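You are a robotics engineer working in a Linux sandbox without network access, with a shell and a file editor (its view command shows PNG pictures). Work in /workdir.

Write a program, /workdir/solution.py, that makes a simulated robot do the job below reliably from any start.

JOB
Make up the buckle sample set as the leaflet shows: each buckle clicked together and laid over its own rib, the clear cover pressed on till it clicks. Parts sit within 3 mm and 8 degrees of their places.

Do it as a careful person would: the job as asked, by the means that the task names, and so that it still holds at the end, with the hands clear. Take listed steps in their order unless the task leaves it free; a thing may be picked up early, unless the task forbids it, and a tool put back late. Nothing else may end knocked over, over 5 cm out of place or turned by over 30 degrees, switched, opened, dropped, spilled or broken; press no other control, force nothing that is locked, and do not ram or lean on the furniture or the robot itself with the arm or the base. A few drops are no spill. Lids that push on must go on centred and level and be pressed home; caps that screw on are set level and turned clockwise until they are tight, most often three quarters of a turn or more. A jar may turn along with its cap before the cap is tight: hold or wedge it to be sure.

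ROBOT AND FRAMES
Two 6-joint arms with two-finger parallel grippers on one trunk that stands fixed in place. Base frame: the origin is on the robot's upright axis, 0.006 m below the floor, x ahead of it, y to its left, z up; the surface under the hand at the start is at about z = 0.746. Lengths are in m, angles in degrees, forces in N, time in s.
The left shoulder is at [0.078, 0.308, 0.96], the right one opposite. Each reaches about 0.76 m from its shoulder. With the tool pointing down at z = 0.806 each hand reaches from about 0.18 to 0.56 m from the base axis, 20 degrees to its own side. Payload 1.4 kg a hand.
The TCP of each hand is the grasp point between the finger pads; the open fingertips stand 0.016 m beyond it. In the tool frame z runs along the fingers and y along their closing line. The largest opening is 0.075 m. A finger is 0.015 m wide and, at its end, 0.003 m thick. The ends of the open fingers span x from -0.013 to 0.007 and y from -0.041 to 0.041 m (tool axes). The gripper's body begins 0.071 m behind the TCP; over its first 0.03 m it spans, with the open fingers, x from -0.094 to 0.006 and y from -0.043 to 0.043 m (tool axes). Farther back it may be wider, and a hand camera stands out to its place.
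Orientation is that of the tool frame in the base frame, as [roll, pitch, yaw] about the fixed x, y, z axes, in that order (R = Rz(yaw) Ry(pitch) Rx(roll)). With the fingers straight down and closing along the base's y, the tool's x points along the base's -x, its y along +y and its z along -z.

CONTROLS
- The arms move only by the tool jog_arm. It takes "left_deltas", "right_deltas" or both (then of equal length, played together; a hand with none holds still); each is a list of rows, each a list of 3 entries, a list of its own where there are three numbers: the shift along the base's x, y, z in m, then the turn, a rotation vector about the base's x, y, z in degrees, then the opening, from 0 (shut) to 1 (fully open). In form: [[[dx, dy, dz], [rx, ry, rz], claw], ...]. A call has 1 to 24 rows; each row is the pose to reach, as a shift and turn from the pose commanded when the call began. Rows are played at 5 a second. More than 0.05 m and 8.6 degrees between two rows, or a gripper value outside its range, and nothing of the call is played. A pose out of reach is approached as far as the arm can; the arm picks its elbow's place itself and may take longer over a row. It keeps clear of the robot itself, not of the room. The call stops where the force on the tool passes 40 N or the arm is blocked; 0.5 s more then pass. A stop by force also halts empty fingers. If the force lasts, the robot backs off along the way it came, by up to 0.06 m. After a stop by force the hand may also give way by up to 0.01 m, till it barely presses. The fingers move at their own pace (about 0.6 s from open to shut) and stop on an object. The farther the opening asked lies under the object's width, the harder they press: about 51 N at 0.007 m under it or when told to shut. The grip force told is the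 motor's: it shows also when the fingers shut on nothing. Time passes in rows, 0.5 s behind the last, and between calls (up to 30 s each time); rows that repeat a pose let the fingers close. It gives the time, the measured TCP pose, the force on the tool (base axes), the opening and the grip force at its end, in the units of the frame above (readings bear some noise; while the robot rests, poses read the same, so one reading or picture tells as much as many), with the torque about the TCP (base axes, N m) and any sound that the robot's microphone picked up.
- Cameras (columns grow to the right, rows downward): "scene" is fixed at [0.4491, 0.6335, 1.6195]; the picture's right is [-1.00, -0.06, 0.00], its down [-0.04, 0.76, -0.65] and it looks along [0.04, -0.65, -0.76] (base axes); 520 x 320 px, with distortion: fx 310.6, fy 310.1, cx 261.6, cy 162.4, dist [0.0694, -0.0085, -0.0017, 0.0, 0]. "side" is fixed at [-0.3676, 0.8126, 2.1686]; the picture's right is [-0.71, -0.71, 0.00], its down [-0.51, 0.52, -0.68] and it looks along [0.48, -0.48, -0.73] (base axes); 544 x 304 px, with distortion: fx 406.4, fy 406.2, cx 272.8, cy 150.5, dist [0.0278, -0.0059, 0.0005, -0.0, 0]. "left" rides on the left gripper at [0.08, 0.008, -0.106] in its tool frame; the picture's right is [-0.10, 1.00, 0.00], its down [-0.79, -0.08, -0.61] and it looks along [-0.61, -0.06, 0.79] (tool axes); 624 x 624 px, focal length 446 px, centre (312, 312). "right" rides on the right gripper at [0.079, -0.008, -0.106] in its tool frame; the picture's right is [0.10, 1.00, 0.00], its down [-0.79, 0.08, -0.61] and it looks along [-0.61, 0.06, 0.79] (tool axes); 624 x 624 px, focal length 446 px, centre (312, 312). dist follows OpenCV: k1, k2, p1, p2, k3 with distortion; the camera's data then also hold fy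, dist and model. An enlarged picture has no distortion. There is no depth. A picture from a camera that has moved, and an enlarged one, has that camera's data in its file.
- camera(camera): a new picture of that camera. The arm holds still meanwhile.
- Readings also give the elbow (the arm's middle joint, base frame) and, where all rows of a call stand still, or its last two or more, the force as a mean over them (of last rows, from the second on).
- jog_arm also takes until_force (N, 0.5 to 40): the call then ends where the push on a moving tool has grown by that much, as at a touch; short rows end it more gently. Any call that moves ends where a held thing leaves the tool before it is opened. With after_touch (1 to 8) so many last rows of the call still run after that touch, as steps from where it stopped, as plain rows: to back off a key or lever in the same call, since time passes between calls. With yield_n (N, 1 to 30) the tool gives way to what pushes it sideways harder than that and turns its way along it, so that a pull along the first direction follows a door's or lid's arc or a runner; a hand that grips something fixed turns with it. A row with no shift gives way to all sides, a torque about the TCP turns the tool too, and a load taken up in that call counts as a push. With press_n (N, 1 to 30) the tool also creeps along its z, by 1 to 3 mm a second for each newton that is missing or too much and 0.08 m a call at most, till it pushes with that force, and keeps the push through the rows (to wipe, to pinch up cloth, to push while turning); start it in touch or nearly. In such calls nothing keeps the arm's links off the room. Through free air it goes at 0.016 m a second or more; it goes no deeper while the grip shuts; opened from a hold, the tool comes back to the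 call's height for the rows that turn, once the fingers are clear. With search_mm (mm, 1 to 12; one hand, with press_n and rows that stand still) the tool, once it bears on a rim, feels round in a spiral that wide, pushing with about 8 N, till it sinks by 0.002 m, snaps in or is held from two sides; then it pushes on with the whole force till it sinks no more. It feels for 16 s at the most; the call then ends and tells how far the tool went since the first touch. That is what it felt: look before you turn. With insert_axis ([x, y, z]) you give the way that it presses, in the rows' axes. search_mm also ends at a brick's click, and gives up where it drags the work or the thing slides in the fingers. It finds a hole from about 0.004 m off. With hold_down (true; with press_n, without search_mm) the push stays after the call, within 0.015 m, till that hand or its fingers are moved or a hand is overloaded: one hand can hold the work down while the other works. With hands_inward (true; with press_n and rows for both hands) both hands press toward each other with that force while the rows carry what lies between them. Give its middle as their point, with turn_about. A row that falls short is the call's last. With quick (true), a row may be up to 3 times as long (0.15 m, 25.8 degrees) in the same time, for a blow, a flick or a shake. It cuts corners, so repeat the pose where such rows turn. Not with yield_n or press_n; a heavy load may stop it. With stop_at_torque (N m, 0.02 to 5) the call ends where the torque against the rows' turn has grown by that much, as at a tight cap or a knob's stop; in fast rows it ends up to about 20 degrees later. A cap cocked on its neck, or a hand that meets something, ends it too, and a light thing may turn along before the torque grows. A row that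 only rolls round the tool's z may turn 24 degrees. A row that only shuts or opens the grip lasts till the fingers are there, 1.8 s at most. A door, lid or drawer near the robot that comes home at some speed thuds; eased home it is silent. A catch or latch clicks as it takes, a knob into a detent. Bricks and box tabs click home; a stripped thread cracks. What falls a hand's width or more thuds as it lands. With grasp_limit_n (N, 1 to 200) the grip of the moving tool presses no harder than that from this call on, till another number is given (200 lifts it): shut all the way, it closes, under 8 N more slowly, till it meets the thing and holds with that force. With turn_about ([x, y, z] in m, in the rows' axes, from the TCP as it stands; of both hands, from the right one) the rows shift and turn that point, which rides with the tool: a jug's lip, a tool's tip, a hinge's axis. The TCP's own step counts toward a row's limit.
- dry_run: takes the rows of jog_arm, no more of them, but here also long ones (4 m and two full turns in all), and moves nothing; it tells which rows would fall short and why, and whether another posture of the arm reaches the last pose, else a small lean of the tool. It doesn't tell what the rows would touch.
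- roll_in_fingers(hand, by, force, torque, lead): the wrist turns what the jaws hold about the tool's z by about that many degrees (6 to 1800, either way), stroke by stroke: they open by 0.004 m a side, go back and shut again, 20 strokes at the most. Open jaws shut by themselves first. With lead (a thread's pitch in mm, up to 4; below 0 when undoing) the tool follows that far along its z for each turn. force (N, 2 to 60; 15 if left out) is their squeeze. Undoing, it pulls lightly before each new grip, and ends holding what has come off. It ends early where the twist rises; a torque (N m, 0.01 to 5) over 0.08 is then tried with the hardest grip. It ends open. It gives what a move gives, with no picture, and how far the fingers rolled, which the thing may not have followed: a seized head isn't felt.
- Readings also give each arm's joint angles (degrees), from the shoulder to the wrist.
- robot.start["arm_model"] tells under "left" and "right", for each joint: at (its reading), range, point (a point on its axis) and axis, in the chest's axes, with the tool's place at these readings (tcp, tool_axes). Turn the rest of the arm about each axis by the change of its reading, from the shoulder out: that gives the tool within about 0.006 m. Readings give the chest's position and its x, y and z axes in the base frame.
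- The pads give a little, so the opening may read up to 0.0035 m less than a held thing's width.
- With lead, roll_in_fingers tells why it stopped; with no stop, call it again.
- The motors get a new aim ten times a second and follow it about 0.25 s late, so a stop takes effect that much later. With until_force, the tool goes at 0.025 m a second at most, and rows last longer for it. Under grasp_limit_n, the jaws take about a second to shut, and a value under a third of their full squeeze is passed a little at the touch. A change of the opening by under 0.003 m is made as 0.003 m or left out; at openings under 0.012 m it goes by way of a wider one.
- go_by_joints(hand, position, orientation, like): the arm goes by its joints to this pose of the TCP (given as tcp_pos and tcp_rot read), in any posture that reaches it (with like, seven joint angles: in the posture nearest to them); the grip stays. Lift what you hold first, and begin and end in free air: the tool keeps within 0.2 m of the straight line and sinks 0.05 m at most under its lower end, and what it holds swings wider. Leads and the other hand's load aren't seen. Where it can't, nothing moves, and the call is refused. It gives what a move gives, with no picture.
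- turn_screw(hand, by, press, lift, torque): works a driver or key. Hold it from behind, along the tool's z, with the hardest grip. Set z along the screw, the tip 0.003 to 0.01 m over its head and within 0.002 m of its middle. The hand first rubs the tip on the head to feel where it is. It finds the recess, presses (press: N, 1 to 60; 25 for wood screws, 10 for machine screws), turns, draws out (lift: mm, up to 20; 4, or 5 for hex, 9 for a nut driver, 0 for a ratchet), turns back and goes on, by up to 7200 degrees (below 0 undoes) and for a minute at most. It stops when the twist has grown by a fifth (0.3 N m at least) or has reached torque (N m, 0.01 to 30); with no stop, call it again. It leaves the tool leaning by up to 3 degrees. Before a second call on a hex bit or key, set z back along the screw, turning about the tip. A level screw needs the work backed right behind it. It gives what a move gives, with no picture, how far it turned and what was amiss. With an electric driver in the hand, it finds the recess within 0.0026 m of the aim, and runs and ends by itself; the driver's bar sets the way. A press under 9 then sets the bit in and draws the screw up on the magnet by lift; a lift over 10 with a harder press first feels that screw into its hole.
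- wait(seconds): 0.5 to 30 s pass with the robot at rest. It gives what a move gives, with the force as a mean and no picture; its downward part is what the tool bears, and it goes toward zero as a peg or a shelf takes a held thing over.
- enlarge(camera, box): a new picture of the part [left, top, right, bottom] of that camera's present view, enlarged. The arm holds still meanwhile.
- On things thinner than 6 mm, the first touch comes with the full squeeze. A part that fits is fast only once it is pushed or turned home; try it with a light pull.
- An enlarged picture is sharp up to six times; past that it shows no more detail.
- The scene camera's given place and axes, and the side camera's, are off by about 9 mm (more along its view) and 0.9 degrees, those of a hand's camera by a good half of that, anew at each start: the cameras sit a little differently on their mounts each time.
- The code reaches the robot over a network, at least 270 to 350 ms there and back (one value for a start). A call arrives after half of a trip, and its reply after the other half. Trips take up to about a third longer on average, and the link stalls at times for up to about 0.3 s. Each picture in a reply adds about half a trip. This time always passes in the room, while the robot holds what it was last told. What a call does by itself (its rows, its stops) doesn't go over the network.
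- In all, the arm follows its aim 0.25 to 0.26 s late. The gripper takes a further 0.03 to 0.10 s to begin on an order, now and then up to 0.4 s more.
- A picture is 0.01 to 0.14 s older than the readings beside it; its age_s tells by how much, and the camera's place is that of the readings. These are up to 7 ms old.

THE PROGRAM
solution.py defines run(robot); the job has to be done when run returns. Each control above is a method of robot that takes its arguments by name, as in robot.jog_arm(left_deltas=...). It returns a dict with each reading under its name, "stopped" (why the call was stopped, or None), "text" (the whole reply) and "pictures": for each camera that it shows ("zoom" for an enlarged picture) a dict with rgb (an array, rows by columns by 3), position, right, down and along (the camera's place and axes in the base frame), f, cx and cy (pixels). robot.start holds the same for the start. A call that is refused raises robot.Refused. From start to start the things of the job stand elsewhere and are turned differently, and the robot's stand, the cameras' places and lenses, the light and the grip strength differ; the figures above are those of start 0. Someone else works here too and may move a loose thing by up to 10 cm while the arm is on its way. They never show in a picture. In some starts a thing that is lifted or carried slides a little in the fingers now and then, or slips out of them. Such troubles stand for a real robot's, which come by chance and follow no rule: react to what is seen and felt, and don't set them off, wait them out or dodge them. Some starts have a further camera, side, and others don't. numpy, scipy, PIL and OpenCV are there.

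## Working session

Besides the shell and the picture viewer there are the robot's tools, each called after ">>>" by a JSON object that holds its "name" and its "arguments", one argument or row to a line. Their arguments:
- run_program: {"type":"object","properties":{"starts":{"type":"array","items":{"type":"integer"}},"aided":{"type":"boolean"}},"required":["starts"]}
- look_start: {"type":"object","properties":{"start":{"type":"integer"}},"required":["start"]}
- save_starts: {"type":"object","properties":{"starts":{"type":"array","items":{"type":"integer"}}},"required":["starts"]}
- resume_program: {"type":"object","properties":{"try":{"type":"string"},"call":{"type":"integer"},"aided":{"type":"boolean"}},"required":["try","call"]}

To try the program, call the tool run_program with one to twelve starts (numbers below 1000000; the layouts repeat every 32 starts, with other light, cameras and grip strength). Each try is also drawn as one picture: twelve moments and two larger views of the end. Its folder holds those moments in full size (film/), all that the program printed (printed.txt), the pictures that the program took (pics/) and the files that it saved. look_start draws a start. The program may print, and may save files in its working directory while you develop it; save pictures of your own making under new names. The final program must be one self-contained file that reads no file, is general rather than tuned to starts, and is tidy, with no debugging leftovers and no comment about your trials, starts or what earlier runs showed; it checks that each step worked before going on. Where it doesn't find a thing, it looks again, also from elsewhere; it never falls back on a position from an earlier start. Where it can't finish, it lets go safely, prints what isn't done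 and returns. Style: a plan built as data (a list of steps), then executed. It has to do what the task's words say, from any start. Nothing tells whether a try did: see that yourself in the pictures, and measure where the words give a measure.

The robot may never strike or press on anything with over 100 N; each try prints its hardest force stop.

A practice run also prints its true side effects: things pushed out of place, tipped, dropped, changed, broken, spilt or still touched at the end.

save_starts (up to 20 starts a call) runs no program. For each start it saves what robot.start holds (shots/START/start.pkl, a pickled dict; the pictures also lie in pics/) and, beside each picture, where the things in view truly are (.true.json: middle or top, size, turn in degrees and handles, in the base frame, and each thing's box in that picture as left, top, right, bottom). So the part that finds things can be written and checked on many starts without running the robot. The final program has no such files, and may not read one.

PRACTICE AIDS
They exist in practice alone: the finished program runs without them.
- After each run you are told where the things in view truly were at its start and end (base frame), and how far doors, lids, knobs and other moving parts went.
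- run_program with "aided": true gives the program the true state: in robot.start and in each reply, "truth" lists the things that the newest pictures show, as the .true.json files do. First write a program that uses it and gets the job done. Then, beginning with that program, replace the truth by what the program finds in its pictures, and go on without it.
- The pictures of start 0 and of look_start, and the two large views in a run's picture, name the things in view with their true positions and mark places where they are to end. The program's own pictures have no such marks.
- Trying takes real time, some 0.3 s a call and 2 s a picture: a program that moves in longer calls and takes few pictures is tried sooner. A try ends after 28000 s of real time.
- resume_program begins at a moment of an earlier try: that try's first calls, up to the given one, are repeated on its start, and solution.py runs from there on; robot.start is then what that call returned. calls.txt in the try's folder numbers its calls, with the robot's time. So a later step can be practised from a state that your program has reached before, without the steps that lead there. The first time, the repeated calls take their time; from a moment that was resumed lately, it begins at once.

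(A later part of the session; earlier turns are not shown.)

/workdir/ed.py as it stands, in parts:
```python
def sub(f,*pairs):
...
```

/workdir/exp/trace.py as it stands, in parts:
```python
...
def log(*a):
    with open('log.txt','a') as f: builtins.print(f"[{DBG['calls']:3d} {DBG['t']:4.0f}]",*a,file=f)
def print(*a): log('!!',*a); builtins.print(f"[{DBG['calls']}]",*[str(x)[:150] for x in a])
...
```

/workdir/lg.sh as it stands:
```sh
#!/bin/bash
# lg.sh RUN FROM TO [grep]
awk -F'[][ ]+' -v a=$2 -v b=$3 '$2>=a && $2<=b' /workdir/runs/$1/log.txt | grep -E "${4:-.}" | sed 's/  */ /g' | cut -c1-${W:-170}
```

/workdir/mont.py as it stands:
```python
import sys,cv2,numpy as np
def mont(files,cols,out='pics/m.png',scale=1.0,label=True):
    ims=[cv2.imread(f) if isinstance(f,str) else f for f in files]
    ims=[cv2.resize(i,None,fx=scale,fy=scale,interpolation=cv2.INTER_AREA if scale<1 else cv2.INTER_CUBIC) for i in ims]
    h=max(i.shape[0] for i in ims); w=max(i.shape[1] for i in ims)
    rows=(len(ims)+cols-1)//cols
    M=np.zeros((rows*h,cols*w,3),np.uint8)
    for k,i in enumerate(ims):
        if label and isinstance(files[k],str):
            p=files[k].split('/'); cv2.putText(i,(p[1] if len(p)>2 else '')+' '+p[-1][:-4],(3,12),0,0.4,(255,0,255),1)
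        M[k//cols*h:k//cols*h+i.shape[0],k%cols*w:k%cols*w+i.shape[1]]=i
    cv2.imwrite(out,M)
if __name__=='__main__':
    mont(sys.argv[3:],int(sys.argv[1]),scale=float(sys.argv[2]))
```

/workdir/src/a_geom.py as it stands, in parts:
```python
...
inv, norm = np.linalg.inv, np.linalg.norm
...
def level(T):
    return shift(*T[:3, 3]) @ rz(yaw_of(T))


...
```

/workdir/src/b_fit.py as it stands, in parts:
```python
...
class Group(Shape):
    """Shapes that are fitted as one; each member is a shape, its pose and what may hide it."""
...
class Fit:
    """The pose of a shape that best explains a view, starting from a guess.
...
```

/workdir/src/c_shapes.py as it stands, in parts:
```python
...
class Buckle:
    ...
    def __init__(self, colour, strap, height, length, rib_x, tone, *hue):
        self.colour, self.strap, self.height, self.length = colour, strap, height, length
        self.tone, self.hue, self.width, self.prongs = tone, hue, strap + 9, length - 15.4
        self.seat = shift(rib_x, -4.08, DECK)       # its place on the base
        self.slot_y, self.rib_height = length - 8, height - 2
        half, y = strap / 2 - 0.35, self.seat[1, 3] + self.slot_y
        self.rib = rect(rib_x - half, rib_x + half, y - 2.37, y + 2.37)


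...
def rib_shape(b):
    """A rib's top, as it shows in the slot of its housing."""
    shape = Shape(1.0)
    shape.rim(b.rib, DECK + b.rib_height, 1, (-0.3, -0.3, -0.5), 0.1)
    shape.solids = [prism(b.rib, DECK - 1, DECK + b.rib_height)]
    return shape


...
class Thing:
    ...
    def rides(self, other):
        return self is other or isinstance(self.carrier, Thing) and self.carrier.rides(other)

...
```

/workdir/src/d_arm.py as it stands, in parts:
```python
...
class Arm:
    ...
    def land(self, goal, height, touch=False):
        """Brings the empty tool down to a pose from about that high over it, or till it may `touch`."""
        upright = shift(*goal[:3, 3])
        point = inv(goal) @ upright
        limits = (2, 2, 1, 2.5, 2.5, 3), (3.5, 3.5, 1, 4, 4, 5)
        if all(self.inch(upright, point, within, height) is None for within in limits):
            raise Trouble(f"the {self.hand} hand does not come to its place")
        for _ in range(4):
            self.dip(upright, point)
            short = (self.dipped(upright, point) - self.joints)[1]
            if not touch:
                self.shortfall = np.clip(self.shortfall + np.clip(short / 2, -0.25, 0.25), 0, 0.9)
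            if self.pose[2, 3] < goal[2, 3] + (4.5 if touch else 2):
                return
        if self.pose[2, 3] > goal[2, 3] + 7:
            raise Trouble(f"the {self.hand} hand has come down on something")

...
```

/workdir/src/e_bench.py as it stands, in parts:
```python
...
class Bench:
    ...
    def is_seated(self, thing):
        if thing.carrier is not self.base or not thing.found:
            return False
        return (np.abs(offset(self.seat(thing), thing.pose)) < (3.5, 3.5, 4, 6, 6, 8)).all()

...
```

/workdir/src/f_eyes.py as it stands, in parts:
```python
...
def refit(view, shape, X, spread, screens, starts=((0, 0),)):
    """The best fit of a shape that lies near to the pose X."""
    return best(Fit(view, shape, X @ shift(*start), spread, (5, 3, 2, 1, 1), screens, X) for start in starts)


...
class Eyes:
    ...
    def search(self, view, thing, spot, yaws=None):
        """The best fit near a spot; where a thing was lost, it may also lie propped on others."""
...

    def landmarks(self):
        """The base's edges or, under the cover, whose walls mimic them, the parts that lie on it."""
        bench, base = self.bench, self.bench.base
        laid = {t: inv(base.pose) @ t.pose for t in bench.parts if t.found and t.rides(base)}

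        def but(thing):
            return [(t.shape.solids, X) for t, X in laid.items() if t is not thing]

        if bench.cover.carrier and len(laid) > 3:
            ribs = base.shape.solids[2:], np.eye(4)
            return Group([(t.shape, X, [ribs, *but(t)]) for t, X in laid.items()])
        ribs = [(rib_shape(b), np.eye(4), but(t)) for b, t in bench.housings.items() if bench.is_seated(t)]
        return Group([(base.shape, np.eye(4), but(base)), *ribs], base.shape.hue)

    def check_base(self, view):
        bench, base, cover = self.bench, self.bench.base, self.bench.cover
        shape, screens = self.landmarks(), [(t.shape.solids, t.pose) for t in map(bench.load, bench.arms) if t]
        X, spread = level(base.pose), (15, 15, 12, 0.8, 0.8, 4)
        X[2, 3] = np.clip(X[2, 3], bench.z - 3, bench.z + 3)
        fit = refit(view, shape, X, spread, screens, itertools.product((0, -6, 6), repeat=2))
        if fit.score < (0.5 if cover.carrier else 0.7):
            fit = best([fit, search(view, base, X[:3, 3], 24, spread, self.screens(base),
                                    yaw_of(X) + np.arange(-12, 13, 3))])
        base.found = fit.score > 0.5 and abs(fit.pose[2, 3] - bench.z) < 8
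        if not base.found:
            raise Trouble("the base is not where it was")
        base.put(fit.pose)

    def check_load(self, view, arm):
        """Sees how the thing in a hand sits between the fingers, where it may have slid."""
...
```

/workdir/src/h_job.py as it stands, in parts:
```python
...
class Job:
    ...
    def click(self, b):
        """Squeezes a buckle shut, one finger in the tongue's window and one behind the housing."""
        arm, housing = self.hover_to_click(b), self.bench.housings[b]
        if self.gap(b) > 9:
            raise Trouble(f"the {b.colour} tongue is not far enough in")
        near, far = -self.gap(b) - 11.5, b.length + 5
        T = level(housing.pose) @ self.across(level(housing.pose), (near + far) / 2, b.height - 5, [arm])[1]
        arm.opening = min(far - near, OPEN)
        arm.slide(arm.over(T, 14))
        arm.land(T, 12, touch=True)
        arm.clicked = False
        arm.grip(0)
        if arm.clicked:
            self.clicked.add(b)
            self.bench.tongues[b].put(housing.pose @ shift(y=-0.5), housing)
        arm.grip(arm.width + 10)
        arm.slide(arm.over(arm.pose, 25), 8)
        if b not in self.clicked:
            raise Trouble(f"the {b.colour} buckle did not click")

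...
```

```bash
cd /workdir && cp -r src old/src_1010 && cat > /tmp/e.py <<'E'
from ed import sub
sub('src/f_eyes.py',('    def landmarks(self):','        if fit.score < (0.5 if cover'),'''    def landmarks(self):
        """The edges that tell how far away the base is, and those that tell where it lies.

        Under the cover, whose walls mimic the base's own edges, only the parts on it count.
        """
        bench, base = self.bench, self.bench.base
        laid = {t: inv(base.pose) @ t.pose for t in bench.parts if t.found and t.rides(base)}
        seated = {t: rib_shape(b) for b, t in bench.housings.items() if bench.is_seated(t)}

        def but(thing):
            return [(t.shape.solids, X) for t, X in laid.items() if t is not thing]

        def members(parts):
            return [(t.shape, laid[t], [(base.shape.solids[2:], np.eye(4)), *but(t)]) for t in parts]

        if bench.cover.carrier and len(laid) > 3:
            return [Group(members(laid))] * 2
        own = [(shape, np.eye(4), but(t)) for t, shape in {base: base.shape, **seated}.items()]
        return [Group(own + more, base.shape.hue) for more in (members(seated), [])]

    def check_base(self, view):
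        bench, base, cover = self.bench, self.bench.base, self.bench.cover
        for_distance, for_place = self.landmarks()
        screens = [(t.shape.solids, t.pose) for t in map(bench.load, bench.arms) if t]
        X, spread = level(base.pose), (15, 15, 12, 0.8, 0.8, 4)
        X[2, 3] = np.clip(X[2, 3], bench.z - 3, bench.z + 3)
        rough = refit(view, for_distance, X, spread, screens, itertools.product((0, -6, 6), repeat=2)).pose
        fit = Fit(view, for_place, rough, (15, 15, 0.3, 0.8, 0.8, 4), (3, 2, 1, 1), screens, level(rough))
''')
E
cat ed.py; PYTHONPATH=. python3 /tmp/e.py; sed -n '/def landmarks/,/def check_load/p' src/f_eyes.py; ./lg.sh 046_start89 185 300 | cut -c1-250
```

```text
def sub(f,*pairs):
    f='/workdir/'+f; s=open(f).read()
    for a,b in zip(pairs[::2],pairs[1::2]):
        if isinstance(a,tuple):
            i=s.index(a[0]); j=s.index(a[1],i+1) if a[1] else len(s); s=s[:i]+b+s[j:]
        else:
            assert s.count(a)==1,(f,a,s.count(a)); s=s.replace(a,b)
    open(f,'w').write(s)
    def landmarks(self):
        """The edges that tell how far away the base is, and those that tell where it lies.

        Under the cover, whose walls mimic the base's own edges, only the parts on it count.
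        """
        bench, base = self.bench, self.bench.base
        laid = {t: inv(base.pose) @ t.pose for t in bench.parts if t.found and t.rides(base)}
        seated = {t: rib_shape(b) for b, t in bench.housings.items() if bench.is_seated(t)}

        def but(thing):
            return [(t.shape.solids, X) for t, X in laid.items() if t is not thing]

        def members(parts):
            return [(t.shape, laid[t], [(base.shape.solids[2:], np.eye(4)), *but(t)]) for t in parts]

        if bench.cover.carrier and len(laid) > 3:
            return [Group(members(laid))] * 2
        own = [(shape, np.eye(4), but(t)) for t, shape in {base: base.shape, **seated}.items()]
        return [Group(own + more, base.shape.hue) for more in (members(seated), [])]

    def check_base(self, view):
        bench, base, cover = self.bench, self.bench.base, self.bench.cover
        for_distance, for_place = self.landmarks()
        screens = [(t.shape.solids, t.pose) for t in map(bench.load, bench.arms) if t]
        X, spread = level(base.pose), (15, 15, 12, 0.8, 0.8, 4)
        X[2, 3] = np.clip(X[2, 3], bench.z - 3, bench.z + 3)
        rough = refit(view, for_distance, X, spread, screens, itertools.product((0, -6, 6), repeat=2)).pose
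        fit = Fit(view, for_place, rough, (15, 15, 0.3, 0.8, 0.8, 4), (3, 2, 1, 1), screens, level(rough))
        if fit.score < (0.5 if cover.carrier else 0.7):
            fit = best([fit, search(view, base, X[:3, 3], 24, spread, self.screens(base),
                                    yaw_of(X) + np.arange(-12, 13, 3))])
        base.found = fit.score > 0.5 and abs(fit.pose[2, 3] - bench.z) < 8
        if not base.found:
            raise Trouble("the base is not where it was")
        base.put(fit.pose)

    def check_load(self, view, arm):
[187 452] watch v059 base:0.96/166 red tongue:1.00/108 seat[-6.77 -1.12 18.98 0.15 1.86 -0.02] B [ 357.1 2.7 1.3 -129.6 0.3]
[189 456] watch v060 base:0.96/155 red tongue:1.00/105 seat[-7.61 0.08 18.87 0.52 1.93 -0.11] B [ 357. 3. 1.6 -129.5 0.3]
[191 460] watch v061 base:0.97/117 red tongue:1.00/119 seat[ 0.07 -0.06 -0.49 0.21 -0.41 0.01] B [ 355.9 2.3 1.8 -129.5 0.1]
[193 464] watch v062 base:0.99/161 red tongue:1.00/92 seat[ 0.31 13.72 -0. 0.24 -0.42 -1.69] B [ 356. 1.8 1.5 -129.5 0.1]
[197 472] locate r v063 base:0.99/225 red tongue:0.97/144 seat[ 0.47 13.52 0.11 0.5 0.01 -1.71]
[197 472] STEP push the red tongue in cpu 49
[200 479] locate r v064 base:1.00/160 red housing:1.00/108 red tongue:0.90/183 seat[-0.55 12.8 0.11 0.5 0.01 -2.33]
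[202 486] land [-1.05 0.91 -0.24] [-0.07 -0.11 0.11] F [1.6 1.1 0.6]
[205 493] locate r v065 base:0.91/166 red housing:1.00/91 red tongue:0.91/124 seat[ 0.11 25.95 0.23 0.5 0. -0.02]
[205 493] STEP click the red buckle shut cpu 51
[207 496] locate r v066 base:1.00/198 red housing:1.00/89 red tongue:0.96/119 seat[ 0.14 26.04 0.22 0.5 -0. -0. ]
[210 504] land [-1.54 0.35 4.38] [ 0. -0.18 -0.22] F [-1.6 -1.5 -0.5]
[211 506] < jog_arm ['heard: snap', 'stopped in row 2 (right hand): the force on the tool passed its limit at 40 N (the readings are from after the stop); the commanded p
[211 506] grip 45.0
[211 506] !! click the red buckle shut: stopped in row 2 (right hand): the force on the tool passed its limit at 40 N (the readings are from after the stop); the commande
[211 506] STEP let go safely cpu 51
[213 510] STEP check the housings cpu 51
[217 518] locate r v067 base:0.88/278 red housing:1.00/80 green housing:1.00/124 black housing:0.97/103 seat[ 1.29 0.24 0. -0. 0. 1.1 ]
[217 518] inspect seat[ 0.43 0.66 0. 0. -0. 0.51] seat[-0.18 0. 0.01 0. 0. -0.13] seat[ 1.29 0.24 0. -0. 0. 1.1 ]
[217 518] STEP click the red buckle shut cpu 52
[219 525] locate r v068 base:1.00/181 red housing:1.00/89 red tongue:0.94/121 seat[-0.18 27.26 0.24 0.5 0. -0.02]
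[221 532] land [-0.94 1.54 3.15] [-0.09 -0.21 -0.27] F [-3.1 -3.3 -0.3]
[222 533] grip 46.1
[224 538] !! click the red buckle shut: the red buckle did not click
[224 538] STEP let go safely cpu 53
[226 542] STEP check the housings cpu 53
[228 548] locate r v069 base:0.94/340 red housing:1.00/75 green housing:1.00/116 black housing:0.97/108 seat[1.17 0.17 0. 0. 0. 0.87]
[228 548] inspect seat[ 0.12 0.13 0. -0. -0. -0.08] seat[-0.44 0.2 0.01 0. 0. -0.4 ] seat[1.17 0.17 0. 0. 0. 0.87]
[228 548] STEP click the red buckle shut cpu 54
[230 555] locate r v070 base:1.00/179 red housing:1.00/81 red tongue:0.97/121 seat[-0.18 27.26 0.24 0.5 0. -0.04]
[233 563] land [0.02 2.19 3.65] [-0.13 -0.39 -0.34] F [-1.4 -1.8 -0.5]
[234 565] grip 46.1
[236 570] !! click the red buckle shut: the red buckle did not click
[236 570] STEP let go safely cpu 55
[238 574] STEP check the housings cpu 55
[240 579] locate r v071 base:0.95/330 red housing:1.00/76 green housing:1.00/112 black housing:0.97/109 seat[1.11 0.28 0. 0. 0. 0.7 ]
[240 579] inspect seat[ 0.07 0.13 0. -0. -0. -0.14] seat[-0.07 -0.02 0. 0. 0. 0.19] seat[1.11 0.28 0. 0. 0. 0.7 ]
[240 579] STEP click the red buckle shut cpu 55
[242 586] locate r v072 base:1.00/179 red housing:1.00/81 red tongue:0.94/121 seat[-0.19 27.28 0.24 0.5 -0. -0.03]
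[244 592] land [-0.2 2.29 3.25] [-0.12 -0.42 -0.23] F [-3.5 -2.9 0.5]
[245 594] grip 46.1
[247 599] !! click the red buckle shut: the red buckle did not click
[247 599] STEP let go safely cpu 56
[249 603] STEP check the housings cpu 56
[251 608] locate r v073 base:0.93/331 red housing:1.00/76 green housing:1.00/114 black housing:0.97/108 seat[1.03 0.29 0. 0. 0. 0.65]
[251 608] inspect seat[ 0.04 0.07 0. -0. -0. -0.08] seat[-0.12 0.18 0.01 0. 0. 0.16] seat[1.03 0.29 0. 0. 0. 0.65]
[251 608] STEP take the hands away cpu 57
[252 615] !! Not done: click the red buckle shut; line up the green tongue; push the green tongue in; click the green buckle shut; line up the black tongue; push the blac
[252 615] END real 629 cpu 57
```

```bash
cd /workdir && python3 - <<'E'
import glob,re,collections,numpy as np
R=collections.defaultdict(list)
for f in sorted(glob.glob('runs/0[34]*/log.txt')):
    step=None;snap=False
    for l in open(f):
        m=re.search('STEP (.*) cpu',l)
        if m: step=m[1];snap=False
        if 'heard' in l:
            snap='snap' in l or 'click' in l
            if snap and step and 'click' not in step and 'cover' not in step: print(f,step,l[:100])
        m=re.search(r' grip ([\d.]+)',l)
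        if m and step and 'click' in step:
            R[step,snap].append(float(m[1]))
            if not snap: print(f,step,l.strip())
for k,v in R.items(): print(k,len(v),np.percentile(v,[0,5,50,95,100]))
E
grep -h 'stopped in row 2' runs/046_start89/log.txt | head -1; grep -c . runs/046_start89/calls.txt; sed -n '211,212p' runs/046_start89/calls.txt | cut -c1-400
```

```text
runs/034_start37/log.txt click the red buckle shut [221  521]    grip 0.0
runs/039_start49/log.txt click the red buckle shut [172  385]    grip 0.0
runs/045_start82/log.txt click the red buckle shut [190  454]    grip 0.0
runs/046_start89/log.txt click the red buckle shut [222  533]    grip 46.1
runs/046_start89/log.txt click the red buckle shut [234  565]    grip 46.1
runs/046_start89/log.txt click the red buckle shut [245  594]    grip 46.1
('click the black buckle shut', True) 65 [ 0.  54.7 54.8 55.1 55.3]
('click the red buckle shut', True) 68 [45.  45.6 45.9 46.1 46.2]
('click the green buckle shut', True) 68 [49.6   49.635 49.9   50.    50.2  ]
('click the red buckle shut', False) 6 [ 0.    0.   23.05 46.1  46.1 ]
[211  506]    < jog_arm ['heard: snap', 'stopped in row 2 (right hand): the force on the tool passed its limit at 40 N (the readings are from after the stop); the commanded pose is now the measured one']
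252
211 505.5 s jog_arm
212 507.4 s jog_arm
```

```bash
cd /workdir && python3 - <<'E'
import glob,re,collections,numpy as np
np.set_printoptions(precision=1,suppress=True,linewidth=200)
R=collections.defaultdict(list)
for f in sorted(glob.glob('runs/0[34]*/log.txt')):
    step=None;snap=False
    for l in open(f):
        m=re.search('STEP (.*) cpu',l)
        if m: step=m[1];snap=False
        if 'heard' in l: snap='snap' in l or 'click' in l
        m=re.search(r'\[ *(\d+).*locate (.)',l)
        if m: hand=m[2]; c0=int(m[1])
        m=re.search(r'\[ *(\d+).*land \[(.*?)\] \[(.*?)\] F \[(.*?)\]',l)
        if m: land=np.array((m[2]+' '+m[3]+' '+m[4]).split(),float); n=int(m[1])-c0
        m=re.search(r' grip ([\d.]+)',l)
        if m and step and 'click' in step:
            R[step,hand].append(np.r_[land,n])
            if float(m[1])<45.3: print(f,step,hand,land,n,m[1])
for k,v in R.items(): v=np.array(v); print(k,len(v),np.sort(v[:,2]),v.mean(0))
E
```

```text
runs/034_start37/log.txt click the red buckle shut r [ 1.5  2.4  8.4  0.2 -0.7 -0.2  0.2 -0.2 -0.1] 2 0.0
runs/039_start49/log.txt click the red buckle shut l [ 3.4 -1.3  5.4  1.2  0.2 -0.2 -1.2  0.   1.1] 6 0.0
runs/045_start82/log.txt click the red buckle shut r [ 2.   3.7  4.5  0.3  0.3 -0.4 -3.  -3.6  0.5] 5 0.0
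runs/045_start86/log.txt click the black buckle shut r [-0.7  1.2  3.4  0.5 -0.3 -0.6 -0.1 -0.7  1.9] 3 0.0
runs/046_start89/log.txt click the red buckle shut r [-1.5  0.3  4.4  0.  -0.2 -0.2 -1.6 -1.5 -0.5] 3 45.0
('click the black buckle shut', 'r') 65 [-0.2  2.7  2.9  3.   3.   3.   3.   3.2  3.2  3.2  3.2  3.3  3.3  3.3  3.4  3.4  3.4  3.4  3.4  3.4  3.5  3.5  3.5  3.5  3.5  3.5  3.6  3.6  3.6  3.6  3.6  3.7  3.7  3.7  3.7  3.7  3.7  3.7  3.8
  3.8  3.8  3.8  3.8  3.9  3.9  3.9  3.9  3.9  3.9  4.   4.   4.   4.   4.   4.   4.   4.1  4.1  4.2  4.2  4.2  4.3  4.3  4.4  4.4] [ 0.5  1.7  3.6  0.3 -0.6 -0.3 -0.1 -0.7  2.3  2.3]
('click the red buckle shut', 'r') 70 [2.6 2.7 2.7 2.8 2.9 2.9 3.  3.1 3.1 3.1 3.1 3.1 3.1 3.2 3.2 3.2 3.2 3.3 3.3 3.3 3.3 3.3 3.3 3.3 3.3 3.4 3.4 3.4 3.4 3.5 3.5 3.5 3.5 3.5 3.5 3.6 3.6 3.6 3.6 3.6 3.6 3.7 3.7 3.7 3.7 3.7 3.7 3.8 3.8
 3.8 3.8 3.8 3.8 3.8 3.9 4.  4.  4.  4.  4.  4.1 4.2 4.2 4.3 4.3 4.4 4.4 4.4 4.5 8.4] [-0.2  1.2  3.6  0.2 -0.3 -0.2 -0.9 -1.2  1.   2.6]
('click the green buckle shut', 'r') 68 [2.4 2.8 2.9 3.1 3.1 3.1 3.2 3.2 3.2 3.3 3.3 3.3 3.3 3.3 3.4 3.4 3.4 3.4 3.4 3.5 3.5 3.5 3.5 3.5 3.5 3.5 3.5 3.5 3.5 3.6 3.6 3.6 3.6 3.6 3.6 3.7 3.7 3.7 3.7 3.7 3.7 3.7 3.7 3.7 3.7 3.7 3.7 3.8 3.8
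 3.8 3.8 3.8 3.9 3.9 3.9 3.9 3.9 3.9 4.  4.1 4.2 4.2 4.2 4.2 4.3 4.3 4.3 4.4] [ 0.3  1.6  3.6  0.3 -0.5 -0.3 -0.4 -0.9  1.4  2.2]
('click the red buckle shut', 'l') 4 [2.9 3.2 3.8 5.4] [ 1.   0.2  3.8  0.2  0.2 -0.2 -1.2 -0.3  1.   3.2]
```

```bash
cd /workdir && python3 mont.py 3 1 runs/046_start89/v066.jpg runs/046_start89/v067.jpg runs/046_start89/v068.jpg
```

```text
(no output)
```

View /workdir/pics/m.png

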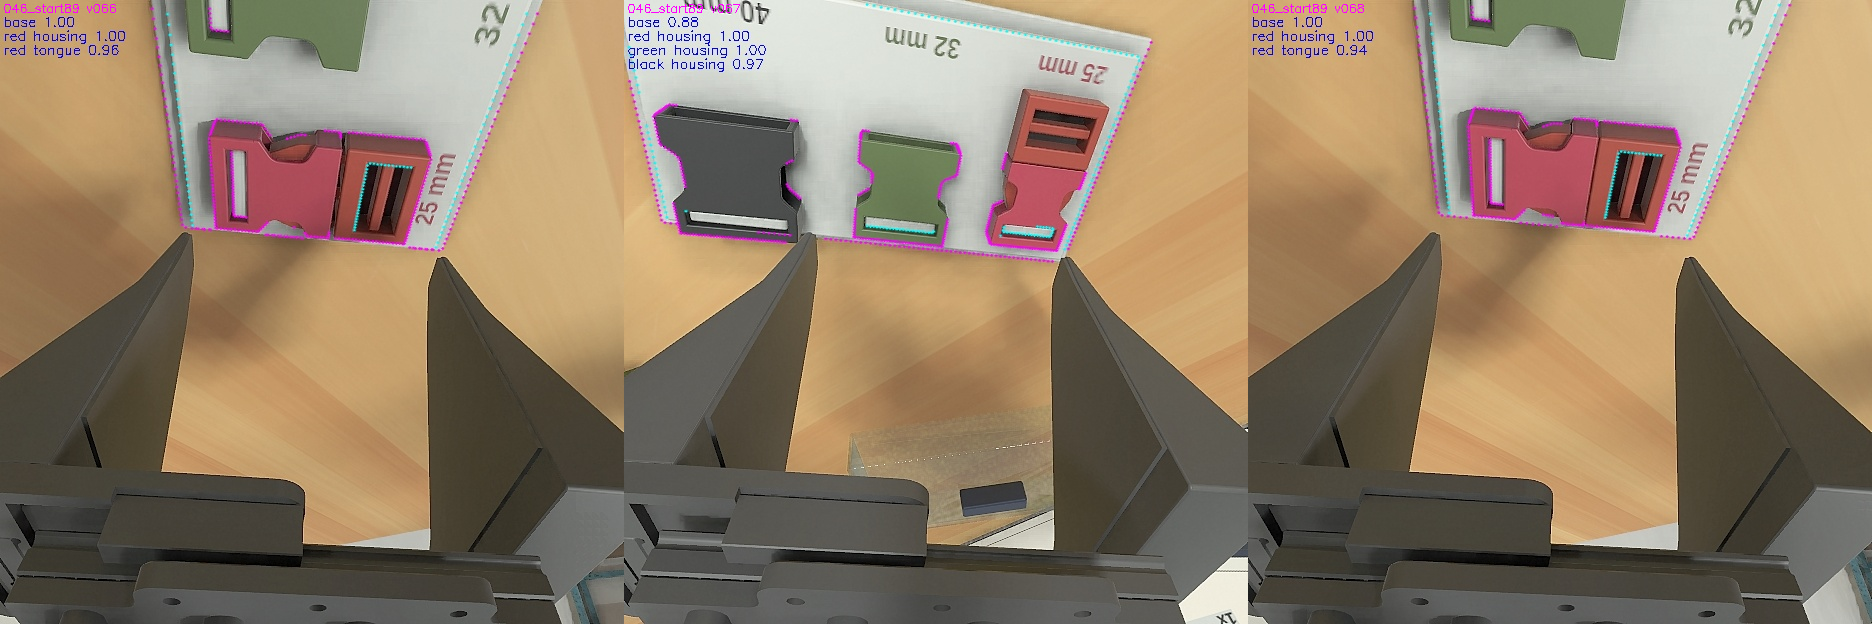

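```bash
cd /workdir && cat > /tmp/e.py <<'E'
from ed import sub
sub('src/h_job.py','''        if arm.clicked:
            self.clicked.add(b)
''','''        if arm.clicked or abs(arm.width - b.shut_span) < 0.5:
            self.clicked.add(b)
''')
sub('src/c_shapes.py','''        self.slot_y, self.rib_height''','''        self.shut_span = length + 5.9               # from the tongue's window to the housing's end
        self.slot_y, self.rib_height''')
sub('src/d_arm.py','(4.5 if touch else 2)','(4 if touch else 2)')
E
PYTHONPATH=. python3 /tmp/e.py; ./lg.sh 046_start91 40 700 | grep -v search | cut -c1-150 | awk 'NR<40 || NR%3==0' | head -90; cat tp.py
```

```text
[ 46 96] spot v026 missing []
[ 46 96] base [ 393.9 -125.9 0. -157. 0. ]
[ 46 96] red housing [436.2 62.9 -0. -69.1 0.4]
[ 46 96] green housing [425.2 161.5 -0. -62.3 0.4]
[ 46 96] black housing [635.1 271.8 -2. -48.1 1. ]
[ 46 96] red tongue [ 526.7 -366. -0.1 -85.6 0.4]
[ 46 96] green tongue [ 639.8 -196.6 -0.5 -57.8 0.4]
[ 46 96] black tongue [ 500.4 -486.9 -0.4 -82.8 0.7]
[ 46 96] cover [ 700.4 -373.8 -0.4 89.2 0.7]
[ 46 96] STEP draw the base near cpu 23
[ 46 96] choose red housing ('left', 'yaw', 90, 'x', 0, 'tilt', 0, 58.0, array([481., 113., -69.]))
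[ 48 118] locate l v027 red housing:0.95/124 [437.4 60.7 -1. -70.1 0.4]
[ 50 124] land [ 0.25 3.37 -2.23] [-0.3 0.27 -0.23] F [-1.5 0.7 -0.5]
[ 51 126] grip 33.4
[ 52 126] take width 33.4 34
[ 57 140] choose base ('right', 'yaw', 180, 'x', -9, 'tilt', 0, 28.7, None)
[ 60 150] locate r v029 base:0.45/285 [ 393.9 -125.9 0. -157. 0. ]
[ 60 150] take width 75.0 4.7
[ 60 150] !! draw the base near: the base is not where it was
[ 60 150] STEP let go safely cpu 24
[ 62 155] STEP find the base cpu 24
[ 65 160] spot v031 missing []
[ 65 160] base [ 343.5 -162.9 0.2 -155.6 0.4]
[ 65 160] STEP draw the base near cpu 25
[ 65 160] choose base ('right', 'yaw', 180, 'x', -9, 'tilt', 0, 28.7, None)
[ 67 167] locate r v032 base:0.87/310 [ 342.9 -162.7 -0.5 -156.9 0.1]
[ 71 178] land [-2.17 0.74 -2.4 ] [0.05 0.42 0.15] F [ 1.1 -0.5 0.4]
[ 72 180] grip 4.6
[ 73 180] take width 4.6 4.7
[ 79 195] locate r v034 base:0.88/284 [ 363.3 0.8 3.1 -130. 0.2]
[ 79 195] STEP lay the red housing over its rib cpu 27
[ 79 195] choose red housing ('left', 'yaw', 90, 'x', 0, 'tilt', 2, 58.0, None)
[ 83 208] locate l v035 red housing:0.99/131 [499.5 123.5 -0.8 -68.4 0.3]
[ 86 217] land [-1.35 1.73 -0.44] [-0.01 0.4 -0.47] F [ 0.3 -0.4 -0.3]
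[ 87 219] grip 33.4
[ 88 219] take width 33.4 34
[ 90 225] watch v037 base:0.99/162 red housing:0.99/81 seat[-4.42 4.88 10.91 14.22 0.72 -0.71] B [ 363.3 -1. -0.3 -130.1 0.1]
[103 256] watch v038 base:0.99/298 red housing:0.99/70 seat[ 0.88 -13.7 19.79 0.24 -0.56 0.36] B [ 361.2 0.9 0.6 -130.1 0.2]
[116 286] watch v039 base:0.99/295 red housing:0.97/69 seat[ -0.16 -10.57 20.54 1.33 -0.11 0.23] B [ 361.1 0.5 0.7 -130.1 0.2]
[156 380] watch v042 base:0.98/286 red housing:0.98/87 seat[ 1.05 -19.75 1.28 -1.61 -0.46 0.5 ] B [ 360.9 0.7 0.4 -130.2 0.3]
[184 445] watch v045 base:0.99/293 red housing:0.94/67 seat[ 0.54 -9.64 18.51 1.29 -0.08 0.09] B [ 361.2 0.8 0.7 -130.2 0.2]
[224 540] watch v048 base:0.97/288 red housing:0.94/71 seat[ 0.99 -19.19 2.11 -1.65 -0.45 0.34] B [ 361.4 0.6 0.1 -130.1 0.3]
[252 604] watch v051 base:0.99/291 red housing:0.93/66 seat[ 0.67 -15.07 17.88 0.12 -0.21 0.17] B [ 361.2 0.8 0.6 -130.2 0.2]
[292 696] watch v054 base:0.97/278 red housing:0.92/84 seat[ 1.46 -24.01 1.83 -2.56 -0.53 0.76] B [ 360.9 0.5 0.5 -130.3 0.3]
[320 761] watch v057 base:0.99/289 red housing:0.93/66 seat[ 0.79 -11.8 17.5 0.75 -0.25 0.47] B [ 361.1 0.8 0.7 -130.2 0.2]
[360 855] watch v060 base:0.98/289 red housing:0.93/67 seat[ 0.66 -18.1 1.06 -1.84 -0.7 0.16] B [ 361.1 0.8 0.5 -130.2 0.3]
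[362 861] grip 33.0
[369 879] locate l v061 red housing:1.00/124 [ 319.1 121.9 -1.2 -130. 0.4]
[374 890] take width 33.1 34
[382 907] watch v065 base:0.99/169 red housing:1.00/106 seat[-0.61 6.66 22.24 2.21 -0.31 0.31] B [ 362.6 0.1 -0.3 -130.1 0.2]
[391 924] watch v068 base:0.98/214 red housing:1.00/85 seat[ 0.02 0.37 0.97 -0.91 -0.94 -1.1 ] B [ 359. 2.3 -0.1 -128.7 0. ]
[395 931] choose green housing ('left', 'yaw', 90, 'x', 0, 'tilt', 0, 65.0, None)
[400 946] grip 40.2
[416 984] watch v073 base:0.95/373 green housing:0.99/76 seat[-1.91 -7.46 18.92 2.75 -0.76 0.1 ] B [ 357.9 3. 1. -128.7 0.5]
[455 1076] watch v076 base:0.90/345 green housing:0.98/103 seat[ 0.22 -2.15 23.49 3.93 -0.15 0.41] B [ 358.3 3.3 1. -128.7 0.4]
[473 1118] watch v079 base:0.97/360 green housing:0.90/73 seat[ -1.81 -12.08 1.25 0.38 2.08 -0.61] B [ 358.7 2.5 0.6 -128.8 0.6]
[501 1190] watch v082 base:0.96/427 green housing:0.96/80 seat[ -0.8 -11.12 21.96 7.71 -0.4 0.09] B [ 360.6 1. 1. -128.7 0.6]
[541 1298] watch v085 base:0.95/429 green housing:0.81/121 seat[ -1.04 -16.87 0.96 16.32 -1.49 0.48] B [ 360. 2. 1. -128.2 0.7]
[569 1385] watch v088 base:0.95/439 green housing:0.97/79 seat[ -1.34 -12.43 25.95 5.87 -1.25 0.08] B [ 359.4 2.7 1. -128.3 0.7]
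[609 1488] watch v091 base:0.98/382 green housing:0.78/101 seat[ -2.52 -21.41 1.08 2.49 -0.45 0.09] B [ 359.5 2.2 1.1 -128.3 0.6]
[637 1557] watch v094 base:0.95/472 green housing:0.98/84 seat[ -2.67 -16.31 22.77 4.19 -0.28 0.27] B [ 359.3 2.6 0.9 -128.3 0.6]
[677 1657] watch v097 base:0.98/384 green housing:0.81/101 seat[ -2.25 -24.4 1.25 1.48 -0.51 0.06] B [ 359.4 2.3 0.9 -128.2 0.7]
[679 1663] grip 40.0
[686 1681] locate l v098 green housing:0.99/134 [ 290.6 90. -1.5 -128. 0.5]
[690 1690] take width 40.1 41
import pickle,sys,numpy as np
np.set_printoptions(precision=2,suppress=True,linewidth=200,floatmode='fixed',sign=' ')
def taps(d):
    f=open(d+'/taps.pkl','rb')
    while 1:
        try: yield pickle.load(f)
        except EOFError: return
if __name__=='__main__':
  for t in taps('runs/'+sys.argv[1]):
    if int(sys.argv[2])<=t['call']<=int(sys.argv[3]): print(t['call'],t['moves'],f"h{t['too_high']:.0f}",t['miss'].round(1).tolist(),' '.join(f"j{j+1}:{t['step'][j]:.2f}/{t['th'][j]:.1f}>{t['went'][j]:.2f}" for j in range(6) if t['step'][j] or abs(t['went'][j])>.1))
```

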